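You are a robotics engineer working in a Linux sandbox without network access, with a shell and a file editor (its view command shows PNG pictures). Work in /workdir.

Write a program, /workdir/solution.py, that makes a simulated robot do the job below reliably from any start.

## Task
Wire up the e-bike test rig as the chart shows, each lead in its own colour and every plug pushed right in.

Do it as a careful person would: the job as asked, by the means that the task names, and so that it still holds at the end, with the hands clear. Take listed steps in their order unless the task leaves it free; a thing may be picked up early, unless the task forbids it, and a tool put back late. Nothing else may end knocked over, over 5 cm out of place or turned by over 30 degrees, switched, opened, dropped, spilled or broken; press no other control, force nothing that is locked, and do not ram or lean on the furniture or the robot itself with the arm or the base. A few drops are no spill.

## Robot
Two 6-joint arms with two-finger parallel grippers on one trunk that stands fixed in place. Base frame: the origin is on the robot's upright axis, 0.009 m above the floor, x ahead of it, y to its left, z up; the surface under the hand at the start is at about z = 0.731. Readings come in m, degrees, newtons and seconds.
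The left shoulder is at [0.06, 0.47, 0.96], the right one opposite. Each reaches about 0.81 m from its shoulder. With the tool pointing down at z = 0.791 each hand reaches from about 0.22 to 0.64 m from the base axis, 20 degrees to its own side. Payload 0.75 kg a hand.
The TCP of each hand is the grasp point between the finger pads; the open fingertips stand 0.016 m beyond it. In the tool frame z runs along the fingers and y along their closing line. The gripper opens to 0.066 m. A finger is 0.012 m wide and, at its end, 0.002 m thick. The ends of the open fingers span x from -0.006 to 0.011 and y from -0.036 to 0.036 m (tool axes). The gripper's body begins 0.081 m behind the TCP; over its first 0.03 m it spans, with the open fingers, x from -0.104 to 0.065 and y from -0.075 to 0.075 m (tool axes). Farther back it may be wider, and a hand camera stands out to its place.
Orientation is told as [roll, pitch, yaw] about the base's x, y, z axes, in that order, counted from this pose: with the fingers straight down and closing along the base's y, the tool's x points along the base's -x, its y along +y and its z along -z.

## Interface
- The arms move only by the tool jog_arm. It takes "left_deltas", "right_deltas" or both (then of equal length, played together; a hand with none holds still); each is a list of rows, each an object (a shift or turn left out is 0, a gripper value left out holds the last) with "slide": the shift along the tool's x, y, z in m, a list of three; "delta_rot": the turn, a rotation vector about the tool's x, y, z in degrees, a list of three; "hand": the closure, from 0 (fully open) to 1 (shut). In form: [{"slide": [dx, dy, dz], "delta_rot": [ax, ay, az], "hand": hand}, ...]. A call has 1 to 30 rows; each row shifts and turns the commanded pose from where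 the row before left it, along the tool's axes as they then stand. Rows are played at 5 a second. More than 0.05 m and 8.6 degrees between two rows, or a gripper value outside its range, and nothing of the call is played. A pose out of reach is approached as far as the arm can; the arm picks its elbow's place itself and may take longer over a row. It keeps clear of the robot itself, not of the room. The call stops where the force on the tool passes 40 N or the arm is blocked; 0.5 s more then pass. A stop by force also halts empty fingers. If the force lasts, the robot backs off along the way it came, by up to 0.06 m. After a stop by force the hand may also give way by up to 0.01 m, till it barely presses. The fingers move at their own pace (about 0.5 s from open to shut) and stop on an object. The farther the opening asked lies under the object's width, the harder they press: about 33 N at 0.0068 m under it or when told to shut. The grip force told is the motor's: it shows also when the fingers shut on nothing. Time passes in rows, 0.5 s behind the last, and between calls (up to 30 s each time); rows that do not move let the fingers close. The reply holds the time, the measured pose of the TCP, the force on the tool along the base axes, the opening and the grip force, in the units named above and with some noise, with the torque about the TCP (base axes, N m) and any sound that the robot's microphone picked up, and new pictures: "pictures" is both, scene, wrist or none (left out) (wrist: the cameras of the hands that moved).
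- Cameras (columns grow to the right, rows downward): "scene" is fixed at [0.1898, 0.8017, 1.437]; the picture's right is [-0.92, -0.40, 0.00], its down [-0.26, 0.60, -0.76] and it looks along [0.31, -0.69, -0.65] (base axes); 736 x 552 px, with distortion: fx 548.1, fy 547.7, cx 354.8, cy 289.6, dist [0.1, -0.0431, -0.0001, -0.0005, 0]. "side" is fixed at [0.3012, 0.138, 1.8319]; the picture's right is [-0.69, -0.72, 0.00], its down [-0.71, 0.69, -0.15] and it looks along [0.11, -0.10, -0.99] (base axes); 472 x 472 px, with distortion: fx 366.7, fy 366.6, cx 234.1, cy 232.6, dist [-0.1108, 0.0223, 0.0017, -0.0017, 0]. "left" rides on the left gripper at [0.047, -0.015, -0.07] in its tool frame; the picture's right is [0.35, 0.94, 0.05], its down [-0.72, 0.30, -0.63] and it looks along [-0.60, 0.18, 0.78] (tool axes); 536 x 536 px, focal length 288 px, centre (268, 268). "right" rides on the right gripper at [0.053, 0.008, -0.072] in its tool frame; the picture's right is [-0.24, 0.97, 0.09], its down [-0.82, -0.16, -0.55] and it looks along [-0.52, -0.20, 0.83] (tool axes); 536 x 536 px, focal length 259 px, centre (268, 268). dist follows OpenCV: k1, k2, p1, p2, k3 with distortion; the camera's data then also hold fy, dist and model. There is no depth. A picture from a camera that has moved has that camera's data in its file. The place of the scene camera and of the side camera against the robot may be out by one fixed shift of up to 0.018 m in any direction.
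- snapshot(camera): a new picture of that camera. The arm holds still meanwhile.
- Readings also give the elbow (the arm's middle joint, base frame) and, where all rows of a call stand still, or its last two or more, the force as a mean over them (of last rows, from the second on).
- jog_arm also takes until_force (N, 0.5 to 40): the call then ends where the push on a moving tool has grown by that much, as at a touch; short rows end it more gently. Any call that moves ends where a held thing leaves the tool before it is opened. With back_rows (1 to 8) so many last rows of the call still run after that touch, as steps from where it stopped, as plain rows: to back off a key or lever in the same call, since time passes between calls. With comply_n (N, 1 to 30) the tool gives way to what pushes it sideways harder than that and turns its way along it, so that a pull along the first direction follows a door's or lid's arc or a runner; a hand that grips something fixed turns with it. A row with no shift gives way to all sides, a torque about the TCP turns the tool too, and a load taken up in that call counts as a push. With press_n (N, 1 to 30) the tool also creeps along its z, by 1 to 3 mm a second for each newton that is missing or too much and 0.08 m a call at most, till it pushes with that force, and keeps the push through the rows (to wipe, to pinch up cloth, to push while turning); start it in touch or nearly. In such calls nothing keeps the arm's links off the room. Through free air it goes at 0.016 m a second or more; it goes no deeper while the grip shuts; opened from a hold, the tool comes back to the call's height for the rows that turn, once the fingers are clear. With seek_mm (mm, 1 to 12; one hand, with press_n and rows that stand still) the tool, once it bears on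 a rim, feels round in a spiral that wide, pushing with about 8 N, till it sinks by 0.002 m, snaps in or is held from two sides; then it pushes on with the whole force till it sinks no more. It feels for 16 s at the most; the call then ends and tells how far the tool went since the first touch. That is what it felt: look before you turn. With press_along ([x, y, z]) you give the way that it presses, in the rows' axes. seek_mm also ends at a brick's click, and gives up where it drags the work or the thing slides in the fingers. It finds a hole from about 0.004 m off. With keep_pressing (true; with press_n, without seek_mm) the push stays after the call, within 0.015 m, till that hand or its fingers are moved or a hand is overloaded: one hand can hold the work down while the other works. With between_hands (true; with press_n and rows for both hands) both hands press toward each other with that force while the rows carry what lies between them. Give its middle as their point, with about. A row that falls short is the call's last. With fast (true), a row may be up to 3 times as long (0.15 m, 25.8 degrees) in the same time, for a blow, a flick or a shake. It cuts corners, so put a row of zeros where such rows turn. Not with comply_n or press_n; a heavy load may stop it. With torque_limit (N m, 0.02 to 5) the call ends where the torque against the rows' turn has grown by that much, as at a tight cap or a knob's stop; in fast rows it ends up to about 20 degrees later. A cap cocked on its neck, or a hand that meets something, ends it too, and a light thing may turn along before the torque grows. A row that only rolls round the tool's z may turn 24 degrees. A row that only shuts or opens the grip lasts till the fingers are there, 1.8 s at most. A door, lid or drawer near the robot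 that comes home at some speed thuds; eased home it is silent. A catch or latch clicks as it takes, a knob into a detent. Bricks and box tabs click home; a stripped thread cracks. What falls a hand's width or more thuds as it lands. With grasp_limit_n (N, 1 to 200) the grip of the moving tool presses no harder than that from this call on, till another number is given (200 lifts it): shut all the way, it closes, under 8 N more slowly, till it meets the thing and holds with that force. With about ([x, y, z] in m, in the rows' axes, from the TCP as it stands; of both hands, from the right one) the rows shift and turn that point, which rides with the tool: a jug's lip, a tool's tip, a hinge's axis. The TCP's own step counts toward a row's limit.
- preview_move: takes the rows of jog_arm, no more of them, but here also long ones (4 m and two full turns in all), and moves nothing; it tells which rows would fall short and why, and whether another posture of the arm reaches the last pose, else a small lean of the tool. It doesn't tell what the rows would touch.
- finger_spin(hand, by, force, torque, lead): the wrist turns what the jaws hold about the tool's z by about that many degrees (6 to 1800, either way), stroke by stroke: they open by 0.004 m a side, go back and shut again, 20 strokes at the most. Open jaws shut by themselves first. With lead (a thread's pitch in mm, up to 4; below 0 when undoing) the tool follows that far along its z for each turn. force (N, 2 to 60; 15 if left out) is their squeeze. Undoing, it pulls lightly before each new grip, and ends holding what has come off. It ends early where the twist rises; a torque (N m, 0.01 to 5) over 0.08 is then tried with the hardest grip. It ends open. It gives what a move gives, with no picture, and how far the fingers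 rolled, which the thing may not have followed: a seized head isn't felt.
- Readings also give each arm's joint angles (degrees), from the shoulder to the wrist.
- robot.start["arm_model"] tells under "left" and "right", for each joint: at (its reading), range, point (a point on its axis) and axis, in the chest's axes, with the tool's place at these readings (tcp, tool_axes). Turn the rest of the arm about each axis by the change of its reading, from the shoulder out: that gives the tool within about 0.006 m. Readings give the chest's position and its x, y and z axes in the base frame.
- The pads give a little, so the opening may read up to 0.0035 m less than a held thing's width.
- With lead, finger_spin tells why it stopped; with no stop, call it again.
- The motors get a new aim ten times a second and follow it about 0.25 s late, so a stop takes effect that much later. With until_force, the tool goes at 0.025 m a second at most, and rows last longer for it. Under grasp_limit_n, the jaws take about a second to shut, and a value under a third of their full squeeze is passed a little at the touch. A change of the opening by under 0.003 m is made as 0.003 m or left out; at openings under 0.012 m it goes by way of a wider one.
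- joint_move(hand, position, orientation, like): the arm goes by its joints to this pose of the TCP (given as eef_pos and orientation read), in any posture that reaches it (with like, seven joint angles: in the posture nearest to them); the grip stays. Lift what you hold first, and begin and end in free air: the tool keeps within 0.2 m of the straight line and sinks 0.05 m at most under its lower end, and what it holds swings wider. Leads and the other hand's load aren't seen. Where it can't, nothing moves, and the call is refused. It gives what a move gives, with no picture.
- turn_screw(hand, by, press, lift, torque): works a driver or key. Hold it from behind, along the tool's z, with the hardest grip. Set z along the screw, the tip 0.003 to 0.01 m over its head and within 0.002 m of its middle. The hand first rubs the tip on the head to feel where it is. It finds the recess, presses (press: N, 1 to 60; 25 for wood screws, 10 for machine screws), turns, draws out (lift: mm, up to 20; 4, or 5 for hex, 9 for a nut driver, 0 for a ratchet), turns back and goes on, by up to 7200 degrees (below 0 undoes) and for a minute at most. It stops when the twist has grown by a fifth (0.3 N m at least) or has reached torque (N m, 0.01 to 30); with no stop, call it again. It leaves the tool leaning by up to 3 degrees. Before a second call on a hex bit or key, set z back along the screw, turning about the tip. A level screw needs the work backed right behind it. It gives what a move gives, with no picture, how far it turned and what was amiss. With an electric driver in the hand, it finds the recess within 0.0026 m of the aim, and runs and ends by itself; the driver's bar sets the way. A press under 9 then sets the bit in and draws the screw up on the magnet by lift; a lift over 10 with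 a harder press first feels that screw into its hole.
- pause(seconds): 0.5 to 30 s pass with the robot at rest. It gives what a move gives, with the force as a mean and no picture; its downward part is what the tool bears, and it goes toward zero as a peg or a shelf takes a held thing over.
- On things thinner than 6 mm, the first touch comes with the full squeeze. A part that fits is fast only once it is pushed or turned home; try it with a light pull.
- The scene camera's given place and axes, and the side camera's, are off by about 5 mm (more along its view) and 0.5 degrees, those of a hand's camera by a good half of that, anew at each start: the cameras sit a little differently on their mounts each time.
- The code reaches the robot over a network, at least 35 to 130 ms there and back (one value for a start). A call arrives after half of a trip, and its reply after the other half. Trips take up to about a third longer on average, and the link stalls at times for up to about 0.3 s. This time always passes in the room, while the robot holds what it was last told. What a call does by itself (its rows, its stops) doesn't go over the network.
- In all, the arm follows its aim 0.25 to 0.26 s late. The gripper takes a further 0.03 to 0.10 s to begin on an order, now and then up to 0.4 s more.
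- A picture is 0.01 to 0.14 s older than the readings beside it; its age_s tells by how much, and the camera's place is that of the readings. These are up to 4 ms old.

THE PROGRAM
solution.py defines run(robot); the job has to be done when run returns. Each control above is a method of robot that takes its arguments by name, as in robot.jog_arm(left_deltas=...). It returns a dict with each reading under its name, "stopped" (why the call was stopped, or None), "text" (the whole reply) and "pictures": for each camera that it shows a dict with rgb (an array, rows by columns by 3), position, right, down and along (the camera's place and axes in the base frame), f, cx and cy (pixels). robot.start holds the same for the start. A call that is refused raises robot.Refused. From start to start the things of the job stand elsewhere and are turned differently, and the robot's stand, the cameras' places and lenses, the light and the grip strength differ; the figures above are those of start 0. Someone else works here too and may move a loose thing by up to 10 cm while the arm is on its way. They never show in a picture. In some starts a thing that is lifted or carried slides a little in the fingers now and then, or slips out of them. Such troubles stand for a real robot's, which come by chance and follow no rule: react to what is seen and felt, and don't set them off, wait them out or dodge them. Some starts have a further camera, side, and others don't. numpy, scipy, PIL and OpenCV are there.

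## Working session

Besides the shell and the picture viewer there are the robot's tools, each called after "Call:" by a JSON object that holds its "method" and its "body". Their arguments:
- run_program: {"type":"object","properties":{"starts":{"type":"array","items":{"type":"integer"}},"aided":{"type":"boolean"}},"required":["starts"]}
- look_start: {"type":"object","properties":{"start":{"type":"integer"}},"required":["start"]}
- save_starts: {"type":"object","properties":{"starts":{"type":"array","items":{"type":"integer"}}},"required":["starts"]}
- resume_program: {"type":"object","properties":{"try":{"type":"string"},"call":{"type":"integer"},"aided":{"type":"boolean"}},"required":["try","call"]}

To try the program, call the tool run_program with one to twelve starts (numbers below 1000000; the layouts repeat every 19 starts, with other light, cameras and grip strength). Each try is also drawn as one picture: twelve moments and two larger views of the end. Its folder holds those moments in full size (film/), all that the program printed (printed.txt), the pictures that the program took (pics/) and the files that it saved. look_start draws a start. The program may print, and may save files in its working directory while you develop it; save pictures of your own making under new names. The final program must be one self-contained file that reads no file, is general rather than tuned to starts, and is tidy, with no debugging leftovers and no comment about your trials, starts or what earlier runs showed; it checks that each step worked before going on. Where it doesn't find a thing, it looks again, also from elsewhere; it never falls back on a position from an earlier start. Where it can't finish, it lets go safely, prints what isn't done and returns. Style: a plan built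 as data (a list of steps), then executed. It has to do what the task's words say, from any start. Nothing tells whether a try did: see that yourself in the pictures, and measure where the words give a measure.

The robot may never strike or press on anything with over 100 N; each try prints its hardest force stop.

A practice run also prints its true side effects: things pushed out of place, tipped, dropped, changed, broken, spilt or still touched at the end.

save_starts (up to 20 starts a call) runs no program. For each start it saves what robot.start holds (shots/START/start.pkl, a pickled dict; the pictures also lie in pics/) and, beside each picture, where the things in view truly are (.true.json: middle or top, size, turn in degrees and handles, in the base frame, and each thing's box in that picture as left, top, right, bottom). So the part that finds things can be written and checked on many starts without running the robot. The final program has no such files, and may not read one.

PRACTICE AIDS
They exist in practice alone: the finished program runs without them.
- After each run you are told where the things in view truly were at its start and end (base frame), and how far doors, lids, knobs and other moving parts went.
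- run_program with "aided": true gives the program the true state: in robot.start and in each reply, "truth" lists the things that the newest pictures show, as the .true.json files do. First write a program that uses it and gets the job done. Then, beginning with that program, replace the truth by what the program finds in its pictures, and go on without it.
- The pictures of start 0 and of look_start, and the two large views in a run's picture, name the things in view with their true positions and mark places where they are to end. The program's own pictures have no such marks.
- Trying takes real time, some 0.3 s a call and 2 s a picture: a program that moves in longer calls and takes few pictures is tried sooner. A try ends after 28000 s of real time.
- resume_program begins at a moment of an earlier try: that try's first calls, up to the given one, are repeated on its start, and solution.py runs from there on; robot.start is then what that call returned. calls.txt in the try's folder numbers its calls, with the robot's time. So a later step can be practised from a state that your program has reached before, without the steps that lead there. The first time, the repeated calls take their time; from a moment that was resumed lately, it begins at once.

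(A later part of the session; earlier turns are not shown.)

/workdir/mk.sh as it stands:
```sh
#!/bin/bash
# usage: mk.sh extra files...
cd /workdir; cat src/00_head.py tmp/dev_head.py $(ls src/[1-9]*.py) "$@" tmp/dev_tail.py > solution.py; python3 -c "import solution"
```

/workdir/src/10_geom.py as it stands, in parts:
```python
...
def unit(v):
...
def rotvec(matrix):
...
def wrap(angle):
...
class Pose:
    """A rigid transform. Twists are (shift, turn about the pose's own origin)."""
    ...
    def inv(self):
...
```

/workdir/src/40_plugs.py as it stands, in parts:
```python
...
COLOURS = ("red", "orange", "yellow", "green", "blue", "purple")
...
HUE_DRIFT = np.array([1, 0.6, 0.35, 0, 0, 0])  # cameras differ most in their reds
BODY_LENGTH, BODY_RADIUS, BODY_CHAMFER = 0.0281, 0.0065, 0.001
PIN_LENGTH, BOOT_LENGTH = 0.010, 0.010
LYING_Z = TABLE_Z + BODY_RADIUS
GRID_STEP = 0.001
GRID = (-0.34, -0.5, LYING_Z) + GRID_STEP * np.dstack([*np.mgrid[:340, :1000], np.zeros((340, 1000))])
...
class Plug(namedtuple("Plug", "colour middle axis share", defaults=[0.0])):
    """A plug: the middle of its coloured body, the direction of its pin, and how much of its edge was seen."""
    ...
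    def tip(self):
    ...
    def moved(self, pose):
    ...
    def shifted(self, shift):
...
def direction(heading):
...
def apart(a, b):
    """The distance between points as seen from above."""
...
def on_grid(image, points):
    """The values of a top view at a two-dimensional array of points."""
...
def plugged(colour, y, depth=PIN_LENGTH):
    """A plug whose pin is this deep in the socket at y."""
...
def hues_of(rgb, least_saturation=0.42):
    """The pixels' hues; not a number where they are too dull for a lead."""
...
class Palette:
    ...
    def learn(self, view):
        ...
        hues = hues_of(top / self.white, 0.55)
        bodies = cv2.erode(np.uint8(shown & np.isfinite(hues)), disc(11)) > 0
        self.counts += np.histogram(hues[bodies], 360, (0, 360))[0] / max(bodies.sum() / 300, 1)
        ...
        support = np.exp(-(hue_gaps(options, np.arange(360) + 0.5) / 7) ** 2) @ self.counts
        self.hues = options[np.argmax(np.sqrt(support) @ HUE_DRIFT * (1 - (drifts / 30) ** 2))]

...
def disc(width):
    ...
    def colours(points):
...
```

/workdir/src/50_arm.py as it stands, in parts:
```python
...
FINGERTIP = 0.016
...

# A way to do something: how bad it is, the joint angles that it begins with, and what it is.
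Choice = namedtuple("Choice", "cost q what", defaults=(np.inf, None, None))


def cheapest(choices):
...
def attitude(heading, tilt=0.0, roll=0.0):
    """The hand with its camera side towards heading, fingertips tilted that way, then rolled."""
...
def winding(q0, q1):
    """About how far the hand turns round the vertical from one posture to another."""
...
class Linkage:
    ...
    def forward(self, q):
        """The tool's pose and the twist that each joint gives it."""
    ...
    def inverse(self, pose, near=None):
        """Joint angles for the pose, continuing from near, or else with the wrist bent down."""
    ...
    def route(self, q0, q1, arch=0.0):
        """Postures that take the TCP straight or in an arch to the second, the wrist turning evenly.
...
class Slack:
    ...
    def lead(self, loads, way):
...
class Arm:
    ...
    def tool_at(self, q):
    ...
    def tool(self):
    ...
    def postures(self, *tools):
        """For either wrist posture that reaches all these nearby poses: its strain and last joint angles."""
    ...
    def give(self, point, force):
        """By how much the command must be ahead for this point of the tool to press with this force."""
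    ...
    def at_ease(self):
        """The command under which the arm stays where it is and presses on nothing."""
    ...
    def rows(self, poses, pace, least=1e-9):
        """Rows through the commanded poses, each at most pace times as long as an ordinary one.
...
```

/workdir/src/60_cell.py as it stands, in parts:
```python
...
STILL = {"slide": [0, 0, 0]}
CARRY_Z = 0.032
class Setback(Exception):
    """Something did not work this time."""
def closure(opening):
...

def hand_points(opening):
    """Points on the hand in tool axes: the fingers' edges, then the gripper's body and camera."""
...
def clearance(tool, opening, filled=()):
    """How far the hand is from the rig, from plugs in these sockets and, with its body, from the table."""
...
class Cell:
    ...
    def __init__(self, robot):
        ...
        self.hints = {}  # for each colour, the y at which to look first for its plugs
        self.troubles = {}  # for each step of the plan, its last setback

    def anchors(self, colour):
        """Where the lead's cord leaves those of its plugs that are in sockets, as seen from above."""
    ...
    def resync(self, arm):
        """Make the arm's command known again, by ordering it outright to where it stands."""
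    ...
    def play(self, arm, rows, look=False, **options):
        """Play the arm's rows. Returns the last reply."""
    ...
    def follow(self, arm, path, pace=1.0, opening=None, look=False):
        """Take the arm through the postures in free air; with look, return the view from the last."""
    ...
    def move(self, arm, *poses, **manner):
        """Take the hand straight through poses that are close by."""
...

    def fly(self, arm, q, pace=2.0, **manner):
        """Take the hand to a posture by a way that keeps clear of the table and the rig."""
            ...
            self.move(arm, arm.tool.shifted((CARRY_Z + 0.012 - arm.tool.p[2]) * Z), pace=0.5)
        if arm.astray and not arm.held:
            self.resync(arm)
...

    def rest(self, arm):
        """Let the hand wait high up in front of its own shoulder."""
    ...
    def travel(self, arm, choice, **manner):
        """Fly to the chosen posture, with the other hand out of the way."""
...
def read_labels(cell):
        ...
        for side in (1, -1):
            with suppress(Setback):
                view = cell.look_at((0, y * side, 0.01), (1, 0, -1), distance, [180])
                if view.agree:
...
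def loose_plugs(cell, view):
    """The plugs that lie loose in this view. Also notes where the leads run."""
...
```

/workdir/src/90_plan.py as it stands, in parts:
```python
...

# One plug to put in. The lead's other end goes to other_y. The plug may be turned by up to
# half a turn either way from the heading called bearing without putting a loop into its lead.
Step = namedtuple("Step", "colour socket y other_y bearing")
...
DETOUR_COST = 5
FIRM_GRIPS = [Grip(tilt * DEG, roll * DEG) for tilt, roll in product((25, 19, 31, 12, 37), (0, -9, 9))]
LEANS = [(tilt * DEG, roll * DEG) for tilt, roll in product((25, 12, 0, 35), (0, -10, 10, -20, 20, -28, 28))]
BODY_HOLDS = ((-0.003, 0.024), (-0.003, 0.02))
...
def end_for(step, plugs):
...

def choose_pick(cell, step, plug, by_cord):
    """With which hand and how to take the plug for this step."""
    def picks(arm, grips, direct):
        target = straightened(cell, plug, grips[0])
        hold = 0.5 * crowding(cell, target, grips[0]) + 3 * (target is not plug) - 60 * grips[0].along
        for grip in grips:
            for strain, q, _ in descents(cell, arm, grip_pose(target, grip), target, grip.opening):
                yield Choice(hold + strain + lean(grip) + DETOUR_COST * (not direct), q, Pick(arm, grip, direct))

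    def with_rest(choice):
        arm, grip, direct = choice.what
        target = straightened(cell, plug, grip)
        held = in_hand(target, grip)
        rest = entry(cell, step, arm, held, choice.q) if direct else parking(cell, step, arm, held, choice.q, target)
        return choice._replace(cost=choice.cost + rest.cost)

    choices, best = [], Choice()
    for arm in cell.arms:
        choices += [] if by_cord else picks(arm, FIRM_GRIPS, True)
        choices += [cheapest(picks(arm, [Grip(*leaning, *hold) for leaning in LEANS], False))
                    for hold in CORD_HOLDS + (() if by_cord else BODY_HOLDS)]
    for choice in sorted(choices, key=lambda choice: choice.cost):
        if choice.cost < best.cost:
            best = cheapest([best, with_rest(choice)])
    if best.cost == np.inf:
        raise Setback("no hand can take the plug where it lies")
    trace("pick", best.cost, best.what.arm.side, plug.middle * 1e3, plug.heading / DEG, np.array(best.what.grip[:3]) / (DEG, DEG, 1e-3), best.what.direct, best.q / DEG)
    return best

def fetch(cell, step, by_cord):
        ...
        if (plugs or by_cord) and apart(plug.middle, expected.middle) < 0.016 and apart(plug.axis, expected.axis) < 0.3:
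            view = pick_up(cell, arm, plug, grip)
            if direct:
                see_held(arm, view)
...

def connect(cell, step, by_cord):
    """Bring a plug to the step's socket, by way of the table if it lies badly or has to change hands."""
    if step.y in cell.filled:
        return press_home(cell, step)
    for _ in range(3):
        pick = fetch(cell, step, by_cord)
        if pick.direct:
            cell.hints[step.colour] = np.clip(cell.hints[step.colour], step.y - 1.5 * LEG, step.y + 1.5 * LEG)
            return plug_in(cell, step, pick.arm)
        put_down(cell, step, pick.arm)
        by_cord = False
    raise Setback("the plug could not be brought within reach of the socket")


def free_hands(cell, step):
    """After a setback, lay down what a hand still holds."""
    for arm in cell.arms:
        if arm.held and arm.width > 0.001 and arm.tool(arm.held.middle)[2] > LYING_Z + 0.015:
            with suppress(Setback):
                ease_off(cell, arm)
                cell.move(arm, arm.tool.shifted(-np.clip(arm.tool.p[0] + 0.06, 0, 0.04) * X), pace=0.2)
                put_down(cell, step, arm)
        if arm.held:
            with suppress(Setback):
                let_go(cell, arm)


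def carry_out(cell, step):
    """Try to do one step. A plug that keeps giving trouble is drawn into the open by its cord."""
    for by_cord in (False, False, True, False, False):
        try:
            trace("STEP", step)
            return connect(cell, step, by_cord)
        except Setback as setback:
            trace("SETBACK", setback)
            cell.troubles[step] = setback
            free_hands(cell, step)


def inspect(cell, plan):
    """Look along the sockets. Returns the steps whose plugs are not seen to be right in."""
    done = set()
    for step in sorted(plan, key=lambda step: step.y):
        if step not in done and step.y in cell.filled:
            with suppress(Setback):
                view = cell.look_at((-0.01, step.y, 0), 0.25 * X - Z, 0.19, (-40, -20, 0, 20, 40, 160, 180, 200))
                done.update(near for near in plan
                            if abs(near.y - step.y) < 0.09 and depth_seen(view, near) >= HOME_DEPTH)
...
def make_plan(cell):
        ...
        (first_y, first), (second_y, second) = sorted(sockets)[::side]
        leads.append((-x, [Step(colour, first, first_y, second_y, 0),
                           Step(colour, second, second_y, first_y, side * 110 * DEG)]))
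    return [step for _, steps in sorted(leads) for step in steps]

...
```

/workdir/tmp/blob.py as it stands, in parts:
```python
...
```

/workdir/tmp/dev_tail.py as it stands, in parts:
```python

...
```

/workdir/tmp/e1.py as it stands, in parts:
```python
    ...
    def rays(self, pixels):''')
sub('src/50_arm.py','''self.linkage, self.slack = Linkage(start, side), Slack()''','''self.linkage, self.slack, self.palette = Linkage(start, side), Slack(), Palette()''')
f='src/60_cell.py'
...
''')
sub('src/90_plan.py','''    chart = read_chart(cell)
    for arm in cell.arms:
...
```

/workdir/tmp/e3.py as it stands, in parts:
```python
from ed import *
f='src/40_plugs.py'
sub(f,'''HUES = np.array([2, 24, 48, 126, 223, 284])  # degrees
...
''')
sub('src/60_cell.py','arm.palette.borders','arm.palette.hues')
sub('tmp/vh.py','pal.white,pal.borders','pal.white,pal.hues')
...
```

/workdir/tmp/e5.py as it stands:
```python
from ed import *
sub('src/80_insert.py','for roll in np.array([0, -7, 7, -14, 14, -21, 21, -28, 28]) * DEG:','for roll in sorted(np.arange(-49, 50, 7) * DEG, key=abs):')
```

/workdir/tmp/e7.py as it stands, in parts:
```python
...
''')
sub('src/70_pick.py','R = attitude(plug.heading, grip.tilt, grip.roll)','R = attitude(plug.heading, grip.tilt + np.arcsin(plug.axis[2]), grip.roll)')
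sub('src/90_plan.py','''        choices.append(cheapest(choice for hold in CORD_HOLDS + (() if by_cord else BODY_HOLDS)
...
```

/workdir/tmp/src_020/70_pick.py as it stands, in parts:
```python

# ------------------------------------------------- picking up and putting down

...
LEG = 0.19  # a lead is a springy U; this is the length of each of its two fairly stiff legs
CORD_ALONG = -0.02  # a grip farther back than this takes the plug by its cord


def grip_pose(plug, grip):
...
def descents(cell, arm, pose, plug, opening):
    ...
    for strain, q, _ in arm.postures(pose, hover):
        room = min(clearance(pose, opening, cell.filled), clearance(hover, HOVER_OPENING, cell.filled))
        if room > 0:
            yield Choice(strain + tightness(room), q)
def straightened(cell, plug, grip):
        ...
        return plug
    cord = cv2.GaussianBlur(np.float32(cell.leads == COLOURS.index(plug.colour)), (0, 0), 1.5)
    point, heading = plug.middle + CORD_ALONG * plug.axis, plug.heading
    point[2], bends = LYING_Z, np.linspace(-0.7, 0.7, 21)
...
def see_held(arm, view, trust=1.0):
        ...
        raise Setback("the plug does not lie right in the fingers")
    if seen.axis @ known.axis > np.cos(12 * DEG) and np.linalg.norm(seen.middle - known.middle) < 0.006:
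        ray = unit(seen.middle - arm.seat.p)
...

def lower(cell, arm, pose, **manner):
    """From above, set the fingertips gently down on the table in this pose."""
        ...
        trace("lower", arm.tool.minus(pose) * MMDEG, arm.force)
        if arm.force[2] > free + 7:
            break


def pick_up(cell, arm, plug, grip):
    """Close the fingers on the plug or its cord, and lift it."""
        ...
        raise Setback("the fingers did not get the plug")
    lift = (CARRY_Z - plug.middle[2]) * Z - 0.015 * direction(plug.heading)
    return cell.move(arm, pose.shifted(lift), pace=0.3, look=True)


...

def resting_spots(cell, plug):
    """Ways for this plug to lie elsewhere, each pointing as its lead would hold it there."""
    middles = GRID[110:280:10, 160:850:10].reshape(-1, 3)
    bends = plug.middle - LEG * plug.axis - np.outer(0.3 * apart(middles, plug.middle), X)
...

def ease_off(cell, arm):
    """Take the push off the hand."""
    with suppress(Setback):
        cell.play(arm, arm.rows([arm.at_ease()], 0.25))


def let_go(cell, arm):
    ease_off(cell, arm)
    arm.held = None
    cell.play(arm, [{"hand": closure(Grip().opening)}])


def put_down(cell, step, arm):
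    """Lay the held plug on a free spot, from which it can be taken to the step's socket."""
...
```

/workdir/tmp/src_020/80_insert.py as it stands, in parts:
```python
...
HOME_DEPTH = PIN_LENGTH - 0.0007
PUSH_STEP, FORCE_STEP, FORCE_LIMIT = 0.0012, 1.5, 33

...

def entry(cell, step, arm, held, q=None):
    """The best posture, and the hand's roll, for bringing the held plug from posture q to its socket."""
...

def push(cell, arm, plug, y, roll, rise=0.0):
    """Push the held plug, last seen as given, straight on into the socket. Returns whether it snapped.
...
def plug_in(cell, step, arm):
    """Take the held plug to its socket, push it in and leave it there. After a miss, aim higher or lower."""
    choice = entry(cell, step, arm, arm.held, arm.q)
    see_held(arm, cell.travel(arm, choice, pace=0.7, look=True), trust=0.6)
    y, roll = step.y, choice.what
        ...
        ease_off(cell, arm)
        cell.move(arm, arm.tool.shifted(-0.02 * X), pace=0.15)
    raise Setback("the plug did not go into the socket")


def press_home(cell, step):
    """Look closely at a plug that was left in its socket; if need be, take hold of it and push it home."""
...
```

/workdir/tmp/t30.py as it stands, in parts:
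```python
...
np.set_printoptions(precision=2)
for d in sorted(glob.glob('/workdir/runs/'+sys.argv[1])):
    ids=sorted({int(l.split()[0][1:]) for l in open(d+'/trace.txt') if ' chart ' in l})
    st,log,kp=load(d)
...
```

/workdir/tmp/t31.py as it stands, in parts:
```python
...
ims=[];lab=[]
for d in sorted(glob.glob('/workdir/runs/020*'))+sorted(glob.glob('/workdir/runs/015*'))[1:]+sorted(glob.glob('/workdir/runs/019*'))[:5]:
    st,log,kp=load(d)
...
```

View /workdir/tmp/m.jpg

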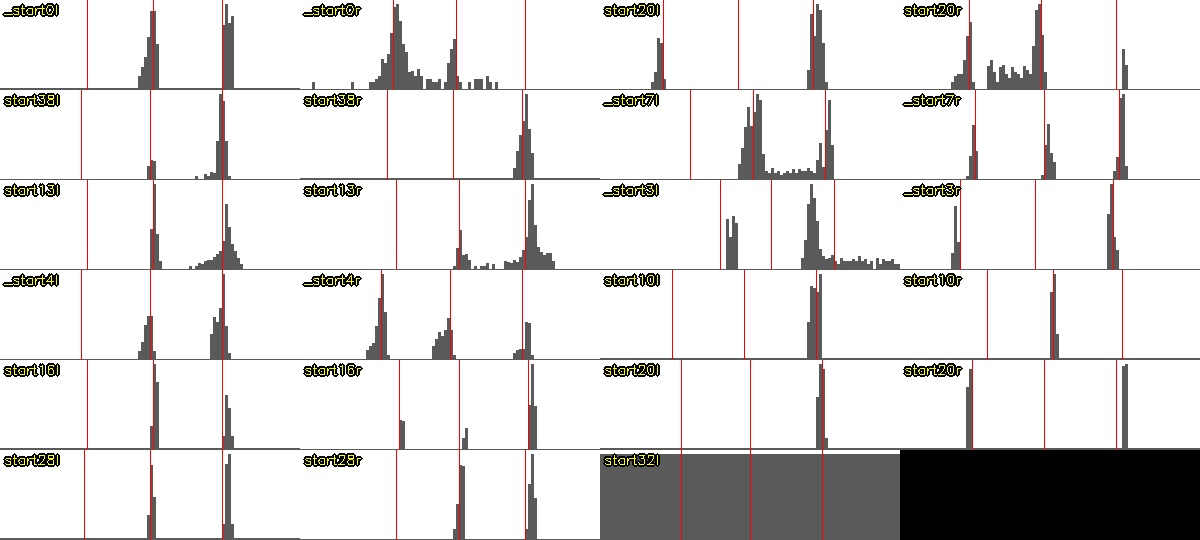

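```bash
cd /workdir/tmp && cat > e4.py <<'E'
from ed import *
sub('src/40_plugs.py','np.sqrt(support) @ HUE_DRIFT * (1','np.sqrt(support[:, HUE_DRIFT > 0]).sum(axis=1) * (1','np.isfinite(hues)), disc(11))','np.isfinite(hues)), disc(9))')

f='src/60_cell.py'
sub(f,'''        self.troubles = {}''','''        self.picks = []  # the step and the posture of every pick so far
        self.troubles = {}''')
cut(f,'''        if arm.astray and not arm.held:''','    def rest(','''        if arm.astray:
            self.resync(arm)
        path = max((arm.linkage.route(arm.q, q, arch) for arch in (0, 0.03, 0.07, 0.14)),
                   key=lambda path: min(0.015, *(clearance(arm.tool_at(q), arm.width, self.filled) for q in path)))
        try:
            return self.follow(arm, path, pace, **manner)
        except Setback:
            if tries > 1 and abs(arm.q[4]) < 8 * DEG:  # the wrist has stuck where it is straight
                return self.fly(arm, q, 0.9 * pace, tries - 1, **manner)
            raise

''')
sub(f,'def fly(self, arm, q, pace=2.0, **manner):','def fly(self, arm, q, pace=2.0, tries=3, **manner):')

f='src/70_pick.py'
sub(f,'''CORD_ALONG = -0.02  # a grip farther back than this takes the plug by its cord
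''','''CORD_ALONG = -0.02  # a grip farther back than this takes the plug by its cord
TRUNK_FRONT = 0.21  # the least x, in the base frame, for the hand
''','''        room = min(clearance(pose, opening, cell.filled), clearance(hover, HOVER_OPENING, cell.filled))
''','''        room = min(clearance(pose, opening, cell.filled), clearance(hover, HOVER_OPENING, cell.filled),
                   (arm.rig @ pose)(hand_points(opening)[1])[:, 0].min() - TRUNK_FRONT)
''','''    cord = cv2.GaussianBlur(np.float32(cell.leads == COLOURS.index(plug.colour)), (0, 0), 1.5)
''','''    cord = cv2.GaussianBlur(0.7 * (cell.leads == COLOURS.index(plug.colour)) + 0.3 * (cell.leads >= 0), (0, 0), 1.5)
''','''        if arm.force[2] > free + 7:
            break
''','''        if arm.force[2] > free + 7:
            break
    if arm.force[2] > free + 12:
        ease_off(cell, arm)
''','''    lift = (CARRY_Z - plug.middle[2]) * Z - 0.015 * direction(plug.heading)
    return cell.move(arm, pose.shifted(lift), pace=0.3, look=True)
''','''    back = -direction(plug.heading)
    drawn = pose.shifted(0.008 * Z + 0.025 * back)
    buried = not by_cord and crowding(cell, plug, Grip(along=BODY_LENGTH / 2, opening=0)) > 1.5
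    way = [drawn] if buried and clearance(drawn, arm.width, cell.filled) > 0.003 else []
    return cell.move(arm, *way, pose.shifted((CARRY_Z - plug.middle[2]) * Z + 0.02 * back), pace=0.3, look=True)
''','''    if seen.axis @ known.axis > np.cos''','''    if seen.axis @ known.axis > np.cos''')
sub(f,'''def lower(cell''','''def ease_off(cell, arm):
    """Take the push off the hand."""
    with suppress(Setback):
        cell.play(arm, arm.rows([arm.at_ease()], 0.25))


def let_go(cell, arm):
    ease_off(cell, arm)
    arm.held = None
    cell.play(arm, [{"hand": closure(Grip().opening)}])


def lower(cell''')
cut(f,'\n\ndef resting_spots',None,'')

f='src/80_insert.py'
cut(f,'def entry(','def push(','''def entries(cell, step, arm, held):
    """The postures, each with the hand's roll, from which the held plug can be pushed into its socket."""
    for roll in np.arange(-49, 50, 7) * DEG:
        home = socket_pose(held, step.y, PIN_LENGTH, roll)
        for strain, q, _ in arm.postures(home, socket_pose(held, step.y, -0.04, roll, CARRY_Z)):
            if clearance(home, Grip().opening, cell.filled.keys() - {step.y}) > 0.001:
                yield Choice(strain + (roll / (12 * DEG)) ** 2, q, roll)


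def carry(cell, step, q, heading, goals, last_heading=0.0):
    """The best of the goals for a plug that is held in this posture with this heading.

    Turned the wrong way round, it would put a loop into its lead. Once the lead's other end is in,
    the plug must not swing past the side that faces that socket.
    """
    free_side = np.sign(step.y - step.other_y) * 110 * DEG if step.other_y in cell.filled else heading
    wanted = wrap(last_heading - free_side) - wrap(heading - free_side)

    def cost(goal):
        turned = winding(q, goal.q)
        return 25 * (abs(turned - wanted) > np.pi) + (turned / (130 * DEG)) ** 2 + 0.5 * (q[4] * goal.q[4] < 0)

    return cheapest(goal.plus(cost(goal)) for goal in goals)


def draped(view, plug):
    """Whether a cord hangs over the held plug's pin."""
    pin = view.colours(plug.shoulder + np.outer(np.linspace(0.2, 0.8, 12) * PIN_LENGTH, plug.axis))
    return np.mean(np.isfinite(hues_of(pin, 0.72))) > 0.3


''')
sub(f,'''    choice = entry(cell, step, arm, arm.held, arm.q)
''','''    choice = carry(cell, step, arm.q, arm.held.moved(arm.tool).heading, entries(cell, step, arm, arm.held))
''','''        with suppress(Setback):
            snapped = push(''','''        if draped(view, plug):
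            raise Setback("a cord hangs over the plug's pin")
        with suppress(Setback):
            snapped = push(''','''        cell.move(arm, arm.tool.shifted(-0.02 * X), pace=0.15)
''','''        cell.move(arm, arm.tool.shifted(-0.02 * X), pace=0.15)
        if arm.astray:
            cell.resync(arm)
''')
cut(f,'def press_home',None,'''def pull_out(cell, step, arm):
    """Draw the held plug back out of the step's socket."""
    pull = arm.at_ease().plus(arm.give(arm.held.tip, -PULL * X)).shifted(-0.012 * arm.rig.R[:, 0])
    view = cell.view(arm, cell.play(arm, arm.rows([pull], 0.08) + [STILL] * 2, look=True), learn=False)
    if see_held(arm, view).tip[0] > 0:
        raise Setback("the plug sticks half way in")
    del cell.filled[step.y]


def press_home(cell, step, afresh):
    """Look closely at a plug that was left in its socket; if need be, take hold of it and push it home.

    With afresh, one that stands well out is drawn out and put in anew.
    """
    holds = [in_hand(plugged(step.colour, step.y), Grip(tilt * DEG, along=-0.006)) for tilt in (25, 35, 15)]
    choice = cheapest(Choice(cost + k, q, (arm, held, roll)) for arm, (k, held) in product(cell.arms, enumerate(holds))
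                      for cost, q, roll in entries(cell, step, arm, held))
    if choice.cost == np.inf:
        raise Setback("no hand reaches the socket")
    y, (arm, held, roll) = step.y, choice.what
    depth = depth_seen(cell.travel(arm, choice, opening=Grip().opening, look=True), step)
    if not depth:
        del cell.filled[y]
        cell.hints[step.colour] = y
        raise Setback("the plug has come out of the socket")
    if depth < HOME_DEPTH:
        cell.move(arm, socket_pose(held, y, depth - 0.012, roll, 0.012), pace=0.25)
        cell.move(arm, socket_pose(held, y, depth, roll), pace=0.08)
        arm.held, arm.taken = held, plugged(step.colour, y)
        with suppress(Setback):
            view = cell.view(arm, cell.play(arm, [{"hand": 1}, STILL], look=True), learn=False)
            snapped = push(cell, arm, plugged(step.colour, y, see_held(arm, view).tip[0]), y, roll)
            if afresh and not snapped and depth < HOME_DEPTH - 0.001:
                pull_out(cell, step, arm)
        (leave if y in cell.filled else plug_in)(cell, step, arm)
''')
sub(f,'PUSH_STEP, FORCE_STEP, FORCE_LIMIT = 0.0012, 1.5, 33','PUSH_STEP = 0.0012\nFORCE_STEP, FORCE_LIMIT, PULL = 1.5, 33, 20  # newtons')
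sub('src/50_arm.py','''# A way to do something: how bad it is, the joint angles that it begins with, and what it is.
Choice = namedtuple("Choice", "cost q what", defaults=(np.inf, None, None))
''','''
class Choice(namedtuple("Choice", "cost q what", defaults=(np.inf, None, None))):
    """A way to do something: how bad it is, the joint angles that it begins with, and what it is."""

    def plus(self, cost):
        return self._replace(cost=self.cost + cost)
''')
open('src/85_park.py','w').write('''

# ------------------------------------------------- laying a plug down on its way

RELAY_COST = 45  # of a spot from which a plug would have to be moved once more


def lean(grip):
    return ((grip.tilt - Grip().tilt) / (12 * DEG)) ** 2 + (grip.roll / (10 * DEG)) ** 2


# The grips that are good enough to push a plug in with, and their costs.
FIRM_GRIPS = {grip: lean(grip) + (grip.roll / (12 * DEG)) ** 4
              for grip in (Grip(tilt * DEG, roll * DEG)
                           for roll, tilt in product((0, -9, 9, -18, 18), (25, 19, 31, 12, 37)))}


@lru_cache(None)
def usual_entries(cell, step, arm, tilt):
    return list(entries(cell, step, arm, in_hand(Plug(step.colour, LYING_Z * Z, X), Grip(tilt))))


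@lru_cache(None)
def prospect(cell, step, x, y, heading):
    """How much worse than at best a plug that lies there can be taken to the step's socket."""
    spot = Plug(step.colour, np.array([x, y, LYING_Z]), direction(heading))
    ways = [(FIRM_GRIPS[grip], arm, grip, usual_entries(cell, step, arm, grip.tilt))
            for grip, arm in product(FIRM_GRIPS, cell.arms)]
    least = min(cost + cheapest(goals).cost for cost, _, _, goals in ways)
    if least == np.inf:
        raise Setback("no hand reaches the socket")
    best = least + RELAY_COST + 60 * apart(spot.middle, (-0.12, step.y, 0))
    for cost, arm, grip, goals in ways:
        if cost + cheapest(goals).cost < best:
            for strain, q, _ in descents(cell, arm, grip_pose(spot, grip), spot, grip.opening):
                best = min(best, cost + strain + carry(cell, step, q, heading, goals).cost)
    return best - least


def resting_spots(cell, plug):
    """Ways for this plug to lie elsewhere, each pointing as its lead would hold it there, and their costs."""
    middles = GRID[110:291:15, 110:891:15].reshape(-1, 3)
    bends = plug.middle - LEG * plug.axis - np.outer(0.3 * apart(middles, plug.middle), X)
    bends[:, 2] = LYING_Z
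    costs = 4 * apart(middles, plug.middle) + ((middles[:, 0] + 0.13) / 0.06) ** 2
    for anchor in cell.anchors(plug.colour):
        costs += np.interp(apart(middles, anchor), np.array([1.5, 1.85, 1.86]) * LEG, (0, 8, np.inf))
        for _ in range(20):
            bends = anchor + 0.85 * LEG * unit(middles + LEG * unit(bends - middles) - anchor)
    axes = unit(middles - bends)
    others = (cell.leads >= 0) & (cell.leads != COLOURS.index(plug.colour))
    room = on_grid(cv2.distanceTransform(np.uint8(~others), cv2.DIST_L2, 3) * GRID_STEP,
                   middles[:, None] + np.array([[-0.03], [-0.008], [0.008], [0.02]]) * axes[:, None])
    costs += 2 * np.maximum(1 - room / (0.01, 0.025, 0.025, 0.012), 0).sum(axis=1) + 0.3 * np.arccos(axes[:, 0]) ** 2
    return [Choice(costs[k], what=Plug(plug.colour, middles[k], axes[k])) for k in np.argsort(costs)]


def parking(cell, step, arm, held, q, start, limit=np.inf):
    """The best pose, if its cost is under the limit, in which to lay down a plug that was taken up at start."""
    best, heading = Choice(), held.moved(arm.tool_at(q)).heading
    for cost, _, spot in resting_spots(cell, start):
        for roll in np.array([0, -12, 12, -24, 24]) * DEG:
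            rolled = cost + (roll / (10 * DEG)) ** 2
            if rolled >= limit:
                break
            pose = laying_pose(held, spot, roll)
            laying = carry(cell, step, q, heading, descents(cell, arm, pose, spot, Grip().opening), spot.heading)
            if rolled + laying.cost < limit:
                onward = prospect(cell, step, *spot.middle[:2], round(spot.heading / 0.15) * 0.15)
                if rolled + laying.cost + onward < limit:
                    limit = rolled + laying.cost + onward
                    best = Choice(limit, laying.q, pose)
    return best


def put_down(cell, step, arm):
    """Lay the held plug on a free spot, from which it can be taken to the step's socket."""
    choice = parking(cell, step, arm, arm.held, arm.q, arm.taken)
    cell.travel(arm, choice, pace=0.7)
    pose = choice.what
    trace("park", choice.cost, arm.held.moved(pose).middle * 1e3, arm.held.moved(pose).heading / DEG, choice.q / DEG)
    lower(cell, arm, pose.shifted(0.002 * Z))
    cell.hints[arm.held.colour] = pose.p[1]
    let_go(cell, arm)
    cell.move(arm, pose.shifted(0.06 * Z), pace=0.3)
''')
sub('src/70_pick.py','# ------------------------------------------------- picking up and putting down','# ------------------------------------------------------------------ picking up')
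f='src/90_plan.py'
cut(f,'# One plug to put in.','Pick =','''Step = namedtuple("Step", "colour socket y other_y")  # one plug to put in; its lead's other end goes to other_y
''')
cut(f,'FIRM_GRIPS =','LEANS','')
cut(f,'def choose_pick','    if best.cost == np.inf:','''def choose_pick(cell, step, plug, by_cord):
    """With which hand and how to take the plug for this step. What has been tried before counts as worse."""
    def picks(arm, grips, direct):
        first = next(iter(grips))
        target = straightened(cell, plug, first)
        hold = crowding(cell, target, first) * (0.5 if target is plug else 1.5) + 3 * (target is not plug)
        for grip, cost in grips.items():
            for strain, q, _ in descents(cell, arm, grip_pose(target, grip), target, grip.opening):
                repeats = sum(tried == step and np.abs(q - before).max() < 9 * DEG for tried, before in cell.picks)
                yield Choice(cost + hold - 60 * grip.along + strain + 2 * repeats ** 2, q, Pick(arm, grip, direct))

    def onward(choice, limit):
        arm, grip, direct = choice.what
        if direct:
            return carry(cell, step, choice.q, plug.heading, usual_entries(cell, step, arm, grip.tilt))
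        target = straightened(cell, plug, grip)
        return parking(cell, step, arm, in_hand(target, grip), choice.q, target, limit)

    choices, best = [], Choice()
    for arm in cell.arms:
        choices += [] if by_cord else picks(arm, FIRM_GRIPS, True)
        for hold in CORD_HOLDS + (() if by_cord else BODY_HOLDS):
            grips = [Grip(*leaning, *hold) for leaning in LEANS]
            choices.append(cheapest(picks(arm, {grip: DETOUR_COST + lean(grip) for grip in grips}, False)))
    for choice in sorted(choices, key=lambda choice: choice.cost):
        if choice.cost < best.cost:
            best = cheapest([best, choice.plus(onward(choice, best.cost - choice.cost).cost)])
''')
sub(f,'''            view = pick_up(cell, arm, plug, grip)
''','''            cell.picks.append((step, choice.q))
            view = pick_up(cell, arm, plug, grip)
''','''def connect(cell, step, by_cord):
    """Bring a plug to the step's socket, by way of the table if it lies badly or has to change hands."""
    if step.y in cell.filled:
        return press_home(cell, step)
    for _ in range(3):
''','''def connect(cell, step, afresh):
    """Bring a plug to the step's socket, by way of the table if it lies badly or has to change hands.

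    With afresh, it is first drawn into the open by its cord.
    """
    if step.y in cell.filled:
        return press_home(cell, step, afresh)
    for by_cord in (afresh, False, False, False):
''','''        by_cord = False
''','')
cut(f,'def free_hands','def inspect','''def free_hands(cell, step):
    """After a setback, lay down what a hand still holds: on a free spot or, if it is caught, where it is."""
    for arm in cell.arms:
        aloft = arm.held and step.y not in cell.filled and arm.tool(arm.held.middle)[2] > LYING_Z + 0.015
        if aloft and arm.width > 0.001:
            caught = arm.astray
            with suppress(Setback):
                ease_off(cell, arm)
                cell.move(arm, arm.tool.shifted(-np.clip(arm.tool.p[0] + 0.09, 0, 0.05) * X), pace=0.2)
                if not caught:
                    put_down(cell, step, arm)
            with suppress(Setback):
                if arm.held:
                    sink = min(clearance(arm.tool, arm.width), arm.tool.p[2] - TABLE_Z - FINGERTIP - 0.005)
                    cell.move(arm, arm.tool.shifted(-sink * Z), pace=0.2)
        if arm.held:
            with suppress(Setback):
                let_go(cell, arm)


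def carry_out(cell, step):
    """Try to do one step, a few times over if need be."""
    for afresh in (False, False, True, False, False):
        try:
            trace("STEP", step)
            return connect(cell, step, afresh)
        except Setback as setback:
            trace("SETBACK", setback)
            cell.troubles[step] = setback
            free_hands(cell, step)


''')
sub(f,'''        leads.append((-x, [Step(colour, first, first_y, second_y, 0),
                           Step(colour, second, second_y, first_y, side * 110 * DEG)]))
''','''        leads.append((-x, [Step(colour, first, first_y, second_y), Step(colour, second, second_y, first_y)]))
''')
sub('src/60_cell.py','def hand_points(opening):','@lru_cache(64)\ndef hand_points(opening):')
E
python3 e4.py && cd /workdir && ./mk.sh tmp/full.py; cd tmp; cat t18.py
```

```text
from st import *
import io
np.set_printoptions(precision=1,suppress=True,linewidth=200)
def test(run,i,colour,y,oy,b,cord=False):
    st,log,kp=load(run);S_._TRACE[0]=io.StringIO();cell=cell_at(st,log,kp,i)
    j=max(k[1] for k in kp if k[0]=='loose' and k[1]<=i);S_._TRACE[0]=sys.stdout
    t=time.time();P=[p for p in loose_plugs(cell,fullview(cell,log,kp,j)) if p.colour==colour];t1=time.time()
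    step=Step(colour,'',y,oy,b*DEG);plug=end_for(step,P);print(cell.filled)
    try: choose_pick(cell,step,plug,cord)
    except Exception as e: print(repr(e))
    for arm in cell.arms:
      for hold in CORD_HOLDS+BODY_HOLDS:
        out=[]
        for l in LEANS:
            g=Grip(*l,*hold);t=straightened(cell,plug,g)
            c=cheapest(descents(cell,arm,grip_pose(t,g),t,g.opening))
            out.append(Choice(c.cost+lean(g),c.q,g))
        c=cheapest(out)
        if c.cost<np.inf:
            p=parking(cell,step,arm,in_hand(t,c.what),c.q,t)
            print(arm.side,hold,round(c.cost,1),np.array(c.what[:2])/DEG,t.middle*1e3,round(t.heading/DEG),round(p.cost,1),p.what and (p.what.middle*1e3,p.what.heading/DEG))
test('015_start13',551,'green',.2698,-.02,110)
test('015_start13',931,'red',.3548,.06,110)
test('015_start0',392,'purple',.02,-.27,0)
```

```bash
cd /workdir/tmp && cat > e5.py <<'E'
from ed import *
sub('src/90_plan.py','''    for afresh in (False, False, True''','''    usual_entries.cache_clear()
    prospect.cache_clear()
    for afresh in (False, False, True''')
E
python3 e5.py; (cd ..; ./mk.sh tmp/full.py); cat > t18.py <<'E'
from st import *
import io,re
np.set_printoptions(precision=1,suppress=True,linewidth=200)
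def test(run,i,cord=False):
    st,log,kp=load(run);S_._TRACE[0]=io.StringIO();cell=cell_at(st,log,kp,i)
    l=[l for l in open(glob.glob('/workdir/runs/'+run)[0]+'/trace.txt') if ' STEP ' in l and int(l.split()[0][1:])<i][-1].replace('np.float64(','')
    colour=re.search("colour='(\\w+)",l)[1];y=float(re.search(' y=([-.0-9]+)',l)[1]);oy=float(re.search('other_y=([-.0-9]+)',l)[1])
    P=[]
    for j in sorted((k[1] for k in kp if k[0]=='loose' and k[1]<=i),reverse=True)[:4]:
        P=P or [p for p in loose_plugs(cell,fullview(cell,log,kp,j)) if p.colour==colour]
    S_._TRACE[0]=sys.stdout
    step=Step(colour,'',y,oy);plug=end_for(step,P);t=time.time();print(run,i,colour,y,end=' ')
    try:
        c=choose_pick(cell,step,plug,cord);arm,g,d=c.what
        if not d:
            tg=straightened(cell,plug,g);h=in_hand(tg,g);p=parking(cell,step,arm,h,c.q,tg);s=h.moved(p.what);print('   park',round(p.cost,1),s.middle*1e3,round(s.heading/DEG),'prospect',round(prospect(cell,step,*s.middle[:2],s.heading),1),end='')
    except Setback as e: print(repr(e))
    print('   t',round(time.time()-t,1))
for a in sys.argv[1:]:
    r,i=a.split('#');test(r,int(i.rstrip('c')),i.endswith('c'))
E
python3 t18.py 020_start20#251 020_start20#332 020_start20#333c 020_start20#349 020_start7#384 020_start7#26 020_start7#368 020_start0#312 020_start0#392 020_start0#660 2>&1 | cut -c1-220
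```

```text
020_start20 251 purple -0.2698 #0 pick 56.609 left [-194.50 -293.46 -30.69] -81.894 [35.00 10.00 -3.00] False [-48.41 48.30 64.49 -14.73 36.55 -137.87]
   park 49.6 [ -95.  -225.   -28.5] -61 prospect 48.1   t 17.9
020_start20 332 orange -0.3548 #0 pick 29.579 left [-211.99 140.57 -30.26] 152.424 [25.00 0.00 -3.00] False [-18.91 38.60 78.95 -0.58 91.49 4.93]
   park 23.1 [-230.  -300.   -28.5] -99 prospect 19.3   t 8.9
020_start20 333 orange -0.3548 #0 pick 38.024 left [-211.61 140.12 -28.74] 151.759 [12.00 0.00 -90.00] False [-18.48 45.75 62.52 -1.51 87.80 2.24]
   park 12.7 [-230.  -330.   -28.5] -97 prospect 6.8   t 7.7
020_start20 349 orange -0.3548 #0 pick 19.597 left [-83.17 -62.78 -27.31] 102.292 [25.00 -20.00 -90.00] False [-49.12 60.66 38.24 29.30 74.08 69.19]
   park 1.1 [-155.  -225.   -28.5] -8 prospect 0.0   t 4.2
020_start7 384 orange -0.059879999999999996 #0 pick 2.790 right [-272.71 -45.91 -30.24] 92.214 [25.00 9.00 -3.00] True [53.71 21.03 112.69 -146.64 -42.75 -65.75]
   t 0.3
020_start7 26 yellow 0.0998 #0 pick 12.892 right [-36.86 2.76 -30.86] 89.704 [12.00 -10.00 -3.00] False [46.57 51.37 53.84 -1.94 57.04 133.36]
   park 4.7 [-185.    60.   -28.5] 112 prospect 2.1   t 2.3
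020_start7 368 orange -0.059879999999999996 #0 pick 8.707 right [-110.42 -14.09 -29.67] 52.494 [31.00 9.00 -3.00] True [49.21 30.62 98.05 -157.15 -27.62 -24.19]
   t 0.3
020_start0 312 red 0.3548 #0 pick 4.022 left [-204.28 -212.49 -29.95] -121.545 [25.00 9.00 -3.00] True [-52.27 53.05 55.04 -28.10 58.87 -96.90]
   t 0.3
020_start0 392 red 0.059879999999999996 #0 pick 18.669 left [-14.95 153.82 -28.54] 75.304 [25.00 -20.00 -3.00] False [-37.06 42.09 78.30 33.90 57.53 44.19]
   park 7.2 [-140.   315.   -28.5] 144 prospect 4.2   t 3.5
020_start0 660 orange -0.3548 #0 pick 8.914 left [-213.46 96.17 -27.95] 68.407 [25.00 0.00 -3.00] False [-55.58 31.65 96.22 19.44 69.01 45.69]
   park 1.0 [-140.   -60.   -28.5] 6 prospect 0.3   t 0.6
```

```bash
cd /workdir/tmp && cat > t34.py <<'E'
from st import *
np.set_printoptions(precision=2)
st,log,kp=load('020_start20');cell=cell_at(st,log,kp,251)
for a in cell.arms: print(a.rig.p,rotvec(a.rig.R)[2]/DEG,'shoulder',a.rig.inv()(a.linkage.shoulder))
for y in (-.1848,-.2698,-.3548):
    step=Step('purple','',y,.02)
    print(y,*[a.side[0]+str(t)+':'+(lambda c:f'{c.cost:.1f}/{(c.what or 0)/DEG:.0f}')(cheapest(usual_entries(cell,step,a,t*DEG))) for a in cell.arms for t in (0,12,19,25,31,37,45)])
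step=Step('purple','',-.2698,.02);arm=cell.arms[1]
for x in (-.05,-.11,-.17,-.23):
    o=[]
    for y in (-.1,-.17,-.24,-.31,-.38):
        hs=[]
        for h in range(-150,181,15):
            p=Plug('purple',np.array([x,y,LYING_Z]),direction(h*DEG))
            if any(usual_entries(cell,step,arm,g.tilt) and list(descents(cell,arm,grip_pose(p,g),p,g.opening)) for g in FIRM_GRIPS): hs.append(h)
        o.append(f'{min(hs):4d}..{max(hs):3d}' if hs else '    -    ')
    print(x,*o)
E
python3 t34.py
```

```text
[0.65 0.24 0.79] 7.140068864754651 shoulder [-0.55  0.3   0.17]
[0.62 0.24 0.79] 7.761343801012238 shoulder [-0.65 -0.63  0.17]
-0.1848 l0:inf/0 l12:inf/0 l19:15.1/-42 l25:9.9/-35 l31:7.1/-28 l37:5.7/-28 l45:4.7/-21 r0:inf/0 r12:inf/0 r19:inf/0 r25:inf/0 r31:inf/0 r37:inf/0 r45:inf/0
-0.2698 l0:inf/0 l12:inf/0 l19:inf/0 l25:inf/0 l31:inf/0 l37:inf/0 l45:inf/0 r0:inf/0 r12:inf/0 r19:inf/0 r25:inf/0 r31:11.6/35 r37:6.6/28 r45:3.7/21
-0.3548 l0:inf/0 l12:inf/0 l19:inf/0 l25:inf/0 l31:inf/0 l37:inf/0 l45:inf/0 r0:inf/0 r12:inf/0 r19:10.8/28 r25:3.3/14 r31:0.5/7 r37:0.0/0 r45:0.0/0
-0.05     -         -       15.. 45  -30.. 90  -45.. 90
-0.11     -       15.. 75  -30..105  -60..120  -75..120
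-0.17   30.. 60  -15..105  -45..120  -75..135  -90..150
-0.23    0..105  -45..135  -60..150  -90..165 -105..165
```

```bash
cd /workdir/tmp && cat > e6.py <<'E'
from ed import *
f='src/85_park.py'
cut(f,'RELAY_COST = 45','@lru_cache(None)\ndef prospect','''RETILT_COST = 6
RELAY_COST = 45  # of a spot from which a plug would have to be moved once more


def lean(grip):
    return ((grip.tilt - Grip().tilt) / (12 * DEG)) ** 2 + (grip.roll / (10 * DEG)) ** 2


# The grips that are good enough to push a plug in with, and their costs.
FIRM_GRIPS = {grip: lean(grip) + (grip.roll / (14 * DEG)) ** 4
              for grip in (Grip(tilt * DEG, roll * DEG)
                           for roll, tilt in product((0, -9, 9, -18, 18, -26, 26), (25, 19, 31, 12, 37, 0)))}
LEVEL_GRIPS = [Grip(tilt * DEG) for tilt in (19, 29, 39)]


@lru_cache(None)
def tilted_entries(cell, step, arm, tilt):
    return list(entries(cell, step, arm, in_hand(Plug(step.colour, LYING_Z * Z, X), Grip(tilt))))


def retilted_entries(cell, step, arm):
    return [goal.plus(RETILT_COST) for grip in LEVEL_GRIPS for goal in tilted_entries(cell, step, arm, grip.tilt)]


def usual_entries(cell, step, arm, tilt):
    return tilted_entries(cell, step, arm, tilt) + retilted_entries(cell, step, arm)


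def retilt(cell, step, arm):
    """If the socket calls for another tilt, make the held plug pivot in the fingers by setting it on the table."""
    def best(goals, last_heading=0.0):
        return carry(cell, step, arm.q, arm.held.moved(arm.tool).heading, goals, last_heading)

    def settings():
        for x, aside, heading in product((-0.08, -0.11, -0.14, -0.18), (-0.05, -0.025, 0, 0.025, 0.05), (-0.5, 0, 0.5)):
            spot = Plug(step.colour, np.array([x, step.y + aside, LYING_Z]), direction(heading))
            cost = crowding(cell, spot, Grip(along=-0.008)) + 15 * apart(spot.middle, step.other_y * Y) - 10 * x
            for grip in LEVEL_GRIPS:
                pose = grip_pose(spot, grip)
                way = best(descents(cell, arm, pose, spot, 2 * BODY_RADIUS), heading)
                if way.cost < np.inf:
                    onward = carry(cell, step, way.q, heading, tilted_entries(cell, step, arm, grip.tilt))
                    yield Choice(cost + way.cost + onward.cost, way.q, pose)

    if best(retilted_entries(cell, step, arm)).cost < best(entries(cell, step, arm, arm.held)).cost:
        choice = cheapest(settings())
        cell.travel(arm, choice, pace=0.7)
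        trace("retilt", choice.cost, choice.what.p * 1e3, choice.what.R[:, 2])
        lower(cell, arm, choice.what)
        see_held(arm, cell.move(arm, choice.what.shifted((CARRY_Z - LYING_Z) * Z), pace=0.3, look=True))


''')
sub(f,'''yield Choice(cost + way.cost + onward.cost, way.q, pose)''','''yield Choice(cost + way.cost + onward.cost, way.q, (pose, spot))''',
'''        trace("retilt", choice.cost, choice.what.p * 1e3, choice.what.R[:, 2])
        lower(cell, arm, choice.what)
        see_held(arm, cell.move(arm, choice.what.shifted(''','''        pose, spot = choice.what
        trace("retilt", choice.cost, pose.p * 1e3, spot.heading / DEG, np.arccos(-pose.R[2, 2]) / DEG)
        lower(cell, arm, pose)
        arm.held = arm.held._replace(axis=spot.axis @ pose.R)
        see_held(arm, cell.move(arm, pose.shifted(''')
sub('src/90_plan.py','usual_entries.cache_clear()','tilted_entries.cache_clear()','''            return plug_in(cell, step, pick.arm)''','''            retilt(cell, step, pick.arm)
            return plug_in(cell, step, pick.arm)''')
E
python3 e6.py; (cd ..; ./mk.sh tmp/full.py); python3 t18.py 020_start20#251 020_start20#332 020_start20#349 020_start7#26 020_start0#312 020_start0#392 020_start0#660 2>&1 | cut -c1-220; cat state.py; ls *.py | tr '\n' ' '; ./tr.sh 020_start20 240 256 "STEP|SETBACK|seen"
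```

```text
020_start20 251 purple -0.2698 #0 pick 14.975 right [-194.50 -293.46 -30.69] -81.894 [12.00 9.00 -3.00] True [52.49 58.42 38.82 -17.43 83.51 -49.80]
   t 3.9
020_start20 332 orange -0.3548 #0 pick 23.504 left [-211.99 140.57 -30.26] 152.424 [25.00 0.00 -3.00] False [-18.91 38.60 78.95 -0.58 91.49 4.93]
   park 17.0 [-230.  -300.   -28.5] -99 prospect 8.0   t 9.3
020_start20 349 orange -0.3548 #0 pick 19.597 left [-83.17 -62.78 -27.31] 102.292 [25.00 -20.00 -90.00] False [-49.12 60.66 38.24 29.30 74.08 69.19]
   park 1.1 [-155.  -225.   -28.5] -8 prospect 0.0   t 5.5
020_start7 26 yellow 0.0998 #0 pick 12.892 right [-36.86 2.76 -30.86] 89.704 [12.00 -10.00 -3.00] False [46.57 51.37 53.84 -1.94 57.04 133.36]
   park 4.7 [-185.    60.   -28.5] 112 prospect 2.1   t 3.2
020_start0 312 red 0.3548 #0 pick 3.876 left [-204.28 -212.49 -29.95] -121.545 [25.00 9.00 -3.00] True [-52.27 53.05 55.04 -28.10 58.87 -96.90]
   t 0.3
020_start0 392 red 0.059879999999999996 #0 pick 18.401 left [-14.95 153.82 -28.54] 75.304 [31.00 -18.00 -3.00] True [-38.75 45.79 72.70 36.48 65.45 43.48]
   t 3.6
020_start0 660 orange -0.3548 #0 pick 8.914 left [-213.46 96.17 -27.95] 68.407 [25.00 0.00 -3.00] False [-55.58 31.65 96.22 19.44 69.01 45.69]
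   park 1.0 [-140.   -60.   -28.5] 6 prospect 0.3   t 0.9
from dl import *
st,log,kp=load(sys.argv[1]);ks=sorted(k[1] for k in kp if k[0]=='state');print(ks)
k=int(sys.argv[2]) if len(sys.argv)>2 else ks[-1]
open('/workdir/tmp/blob.py','w').write('\nBLOB=%r\n'%kp['state',k])
ba.py ba2.py ba3.py ba4.py ba5.py base0.py blob.py cal_kin.py cal_plug.py cal_text.py dev_head.py dev_tail.py dl.py e1.py e10.py e2.py e3.py e4.py e5.py e6.py e7.py e8.py e9.py ed.py exp1.py exp1b.py exp2.py exp3.py exp4.py exp4a.py exp5.py exp6.py full.py hues.py k2.py kin.py lg.py lib.py mont.py ps.py short.py show.py st.py state.py stiff.py survey.py t1.py t10.py t11.py t12.py t13.py t14.py t15.py t16.py t17.py t18.py t19.py t2.py t20.py t21.py t22.py t23.py t24.py t25.py t26.py t27.py t28.py t29.py t3.py t30.py t31.py t32.py t33.py t34.py t4.py t5.py t6.py t7.py t8.py t9.py tm.py tp.py v.py vb.py vc.py ve.py vh.py vt.py vz.py #250 seen purple 0.0 1.0 [9.9 0.0 0.2] [0.1 0.5]
#250 STEP 'purple', 'TAIL LAMP'
#251 SETBACK no hand can take the plug where it lies
#251 STEP 'purple', 'TAIL LAMP'
#253 SETBACK no hand can take the plug where it lies
#253 STEP 'purple', 'TAIL LAMP'
#254 SETBACK no hand can take the plug where it lies
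#254 STEP 'purple', 'TAIL LAMP'
#255 SETBACK no hand can take the plug where it lies
#255 STEP 'purple', 'TAIL LAMP'
#256 SETBACK no hand can take the plug where it lies
#256 STEP 'red', 'BRAKE'
```

```bash
cd /workdir/tmp && python3 state.py 020_start20 250 >/dev/null; cat > exp7.py <<'E'

def run(robot):
    cell,_=load_state(robot,BLOB)
    step=Step('purple','TAIL LAMP',BLOCK_Y[4],CONTROLLER_Y[2])
    carry_out(cell,step)
    # try the pull-out
    global HOME_DEPTH
    if step.y in cell.filled:
        _l=globals()['leave']
        def l2(*a):
            global HOME_DEPTH
            HOME_DEPTH=0.0093;return _l(*a)
        globals()['leave']=l2;HOME_DEPTH=0.013
        try: press_home(cell,step,True)
        except Setback as e: trace('SETBACK',e);free_hands(cell,step)
    arm=cell.arms[1];cell.rest(arm)
    for y in (-.3,-.15,0):
      for x in (.18,.22,.26):
        o=[]
        for h in (0,60,120,-60,-120):
            pose=Pose((x,y,.77),attitude(h*DEG,25*DEG));q=arm.linkage.inverse(pose)
            if arm.linkage.room(q)<5*DEG: o.append('   -   ');continue
            c=arm.command;rows=arm.rows([arm.linkage.forward(a)[0] for a in arm.linkage.route(arm.q,q)[1:]],2);arm.command=c
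            r=robot._r.preview_move(right_deltas=rows[:30]);t=r['text']
            o.append(f"{pose(hand_points(.024)[1])[:,0].min()*1e3:.0f}:{'BODY' if 'body' in t else 'short' if 'short by' in t else 'ok'}")
        print(x,y,*o)
    print(t[:300])
E
cat > t27.py <<'E'
from vh import *
res=[]
for d in sorted(glob.glob('/workdir/runs/01[5-8]*'))+sorted(glob.glob('/workdir/runs/020*')):
    st,log,kp=load(d)
    for (k,i) in list(kp):
        if k=='plug':
            side='left' if ('left',i) in kp else 'right'
            if log[i-1][2][side+'_width']>0.015 or len(log[i-1][1][side+'_deltas'])<4: continue
            p=Plug(*kp[k,i])
            if p.tip[0]<-0.02 : continue
            v=getview(log,kp,i)
            pin = v.colours(p.shoulder + np.outer(np.linspace(0.2, 0.8, 12) * PIN_LENGTH, p.axis))
            res.append((*[round(float(np.mean(np.isfinite(hues_of(pin, s)))),2) for s in (.55,.65,.72,.8)],d[-10:].replace('start',''),i))
res.sort(reverse=True);print(len(res),*res[:12],sep='\n')
E
python3 t27.py; cd ..; ./mk.sh tmp/blob.py tmp/exp7.py
```

```text
137
(0.67, 0.67, 0.58, 0.58, '15_13', 378)
(0.5, 0.5, 0.5, 0.42, '020_0', 474)
(0.42, 0.42, 0.42, 0.33, '020_0', 441)
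(0.25, 0.25, 0.17, 0.17, '020_0', 455)
(0.25, 0.17, 0.17, 0.17, '020_0', 419)
(0.17, 0.08, 0.0, 0.0, '15_13', 869)
(0.08, 0.0, 0.0, 0.0, '020_0', 343)
(0.0, 0.0, 0.0, 0.0, '20_38', 573)
(0.0, 0.0, 0.0, 0.0, '20_38', 535)
(0.0, 0.0, 0.0, 0.0, '20_38', 495)
(0.0, 0.0, 0.0, 0.0, '20_38', 450)
(0.0, 0.0, 0.0, 0.0, '20_38', 416)
```

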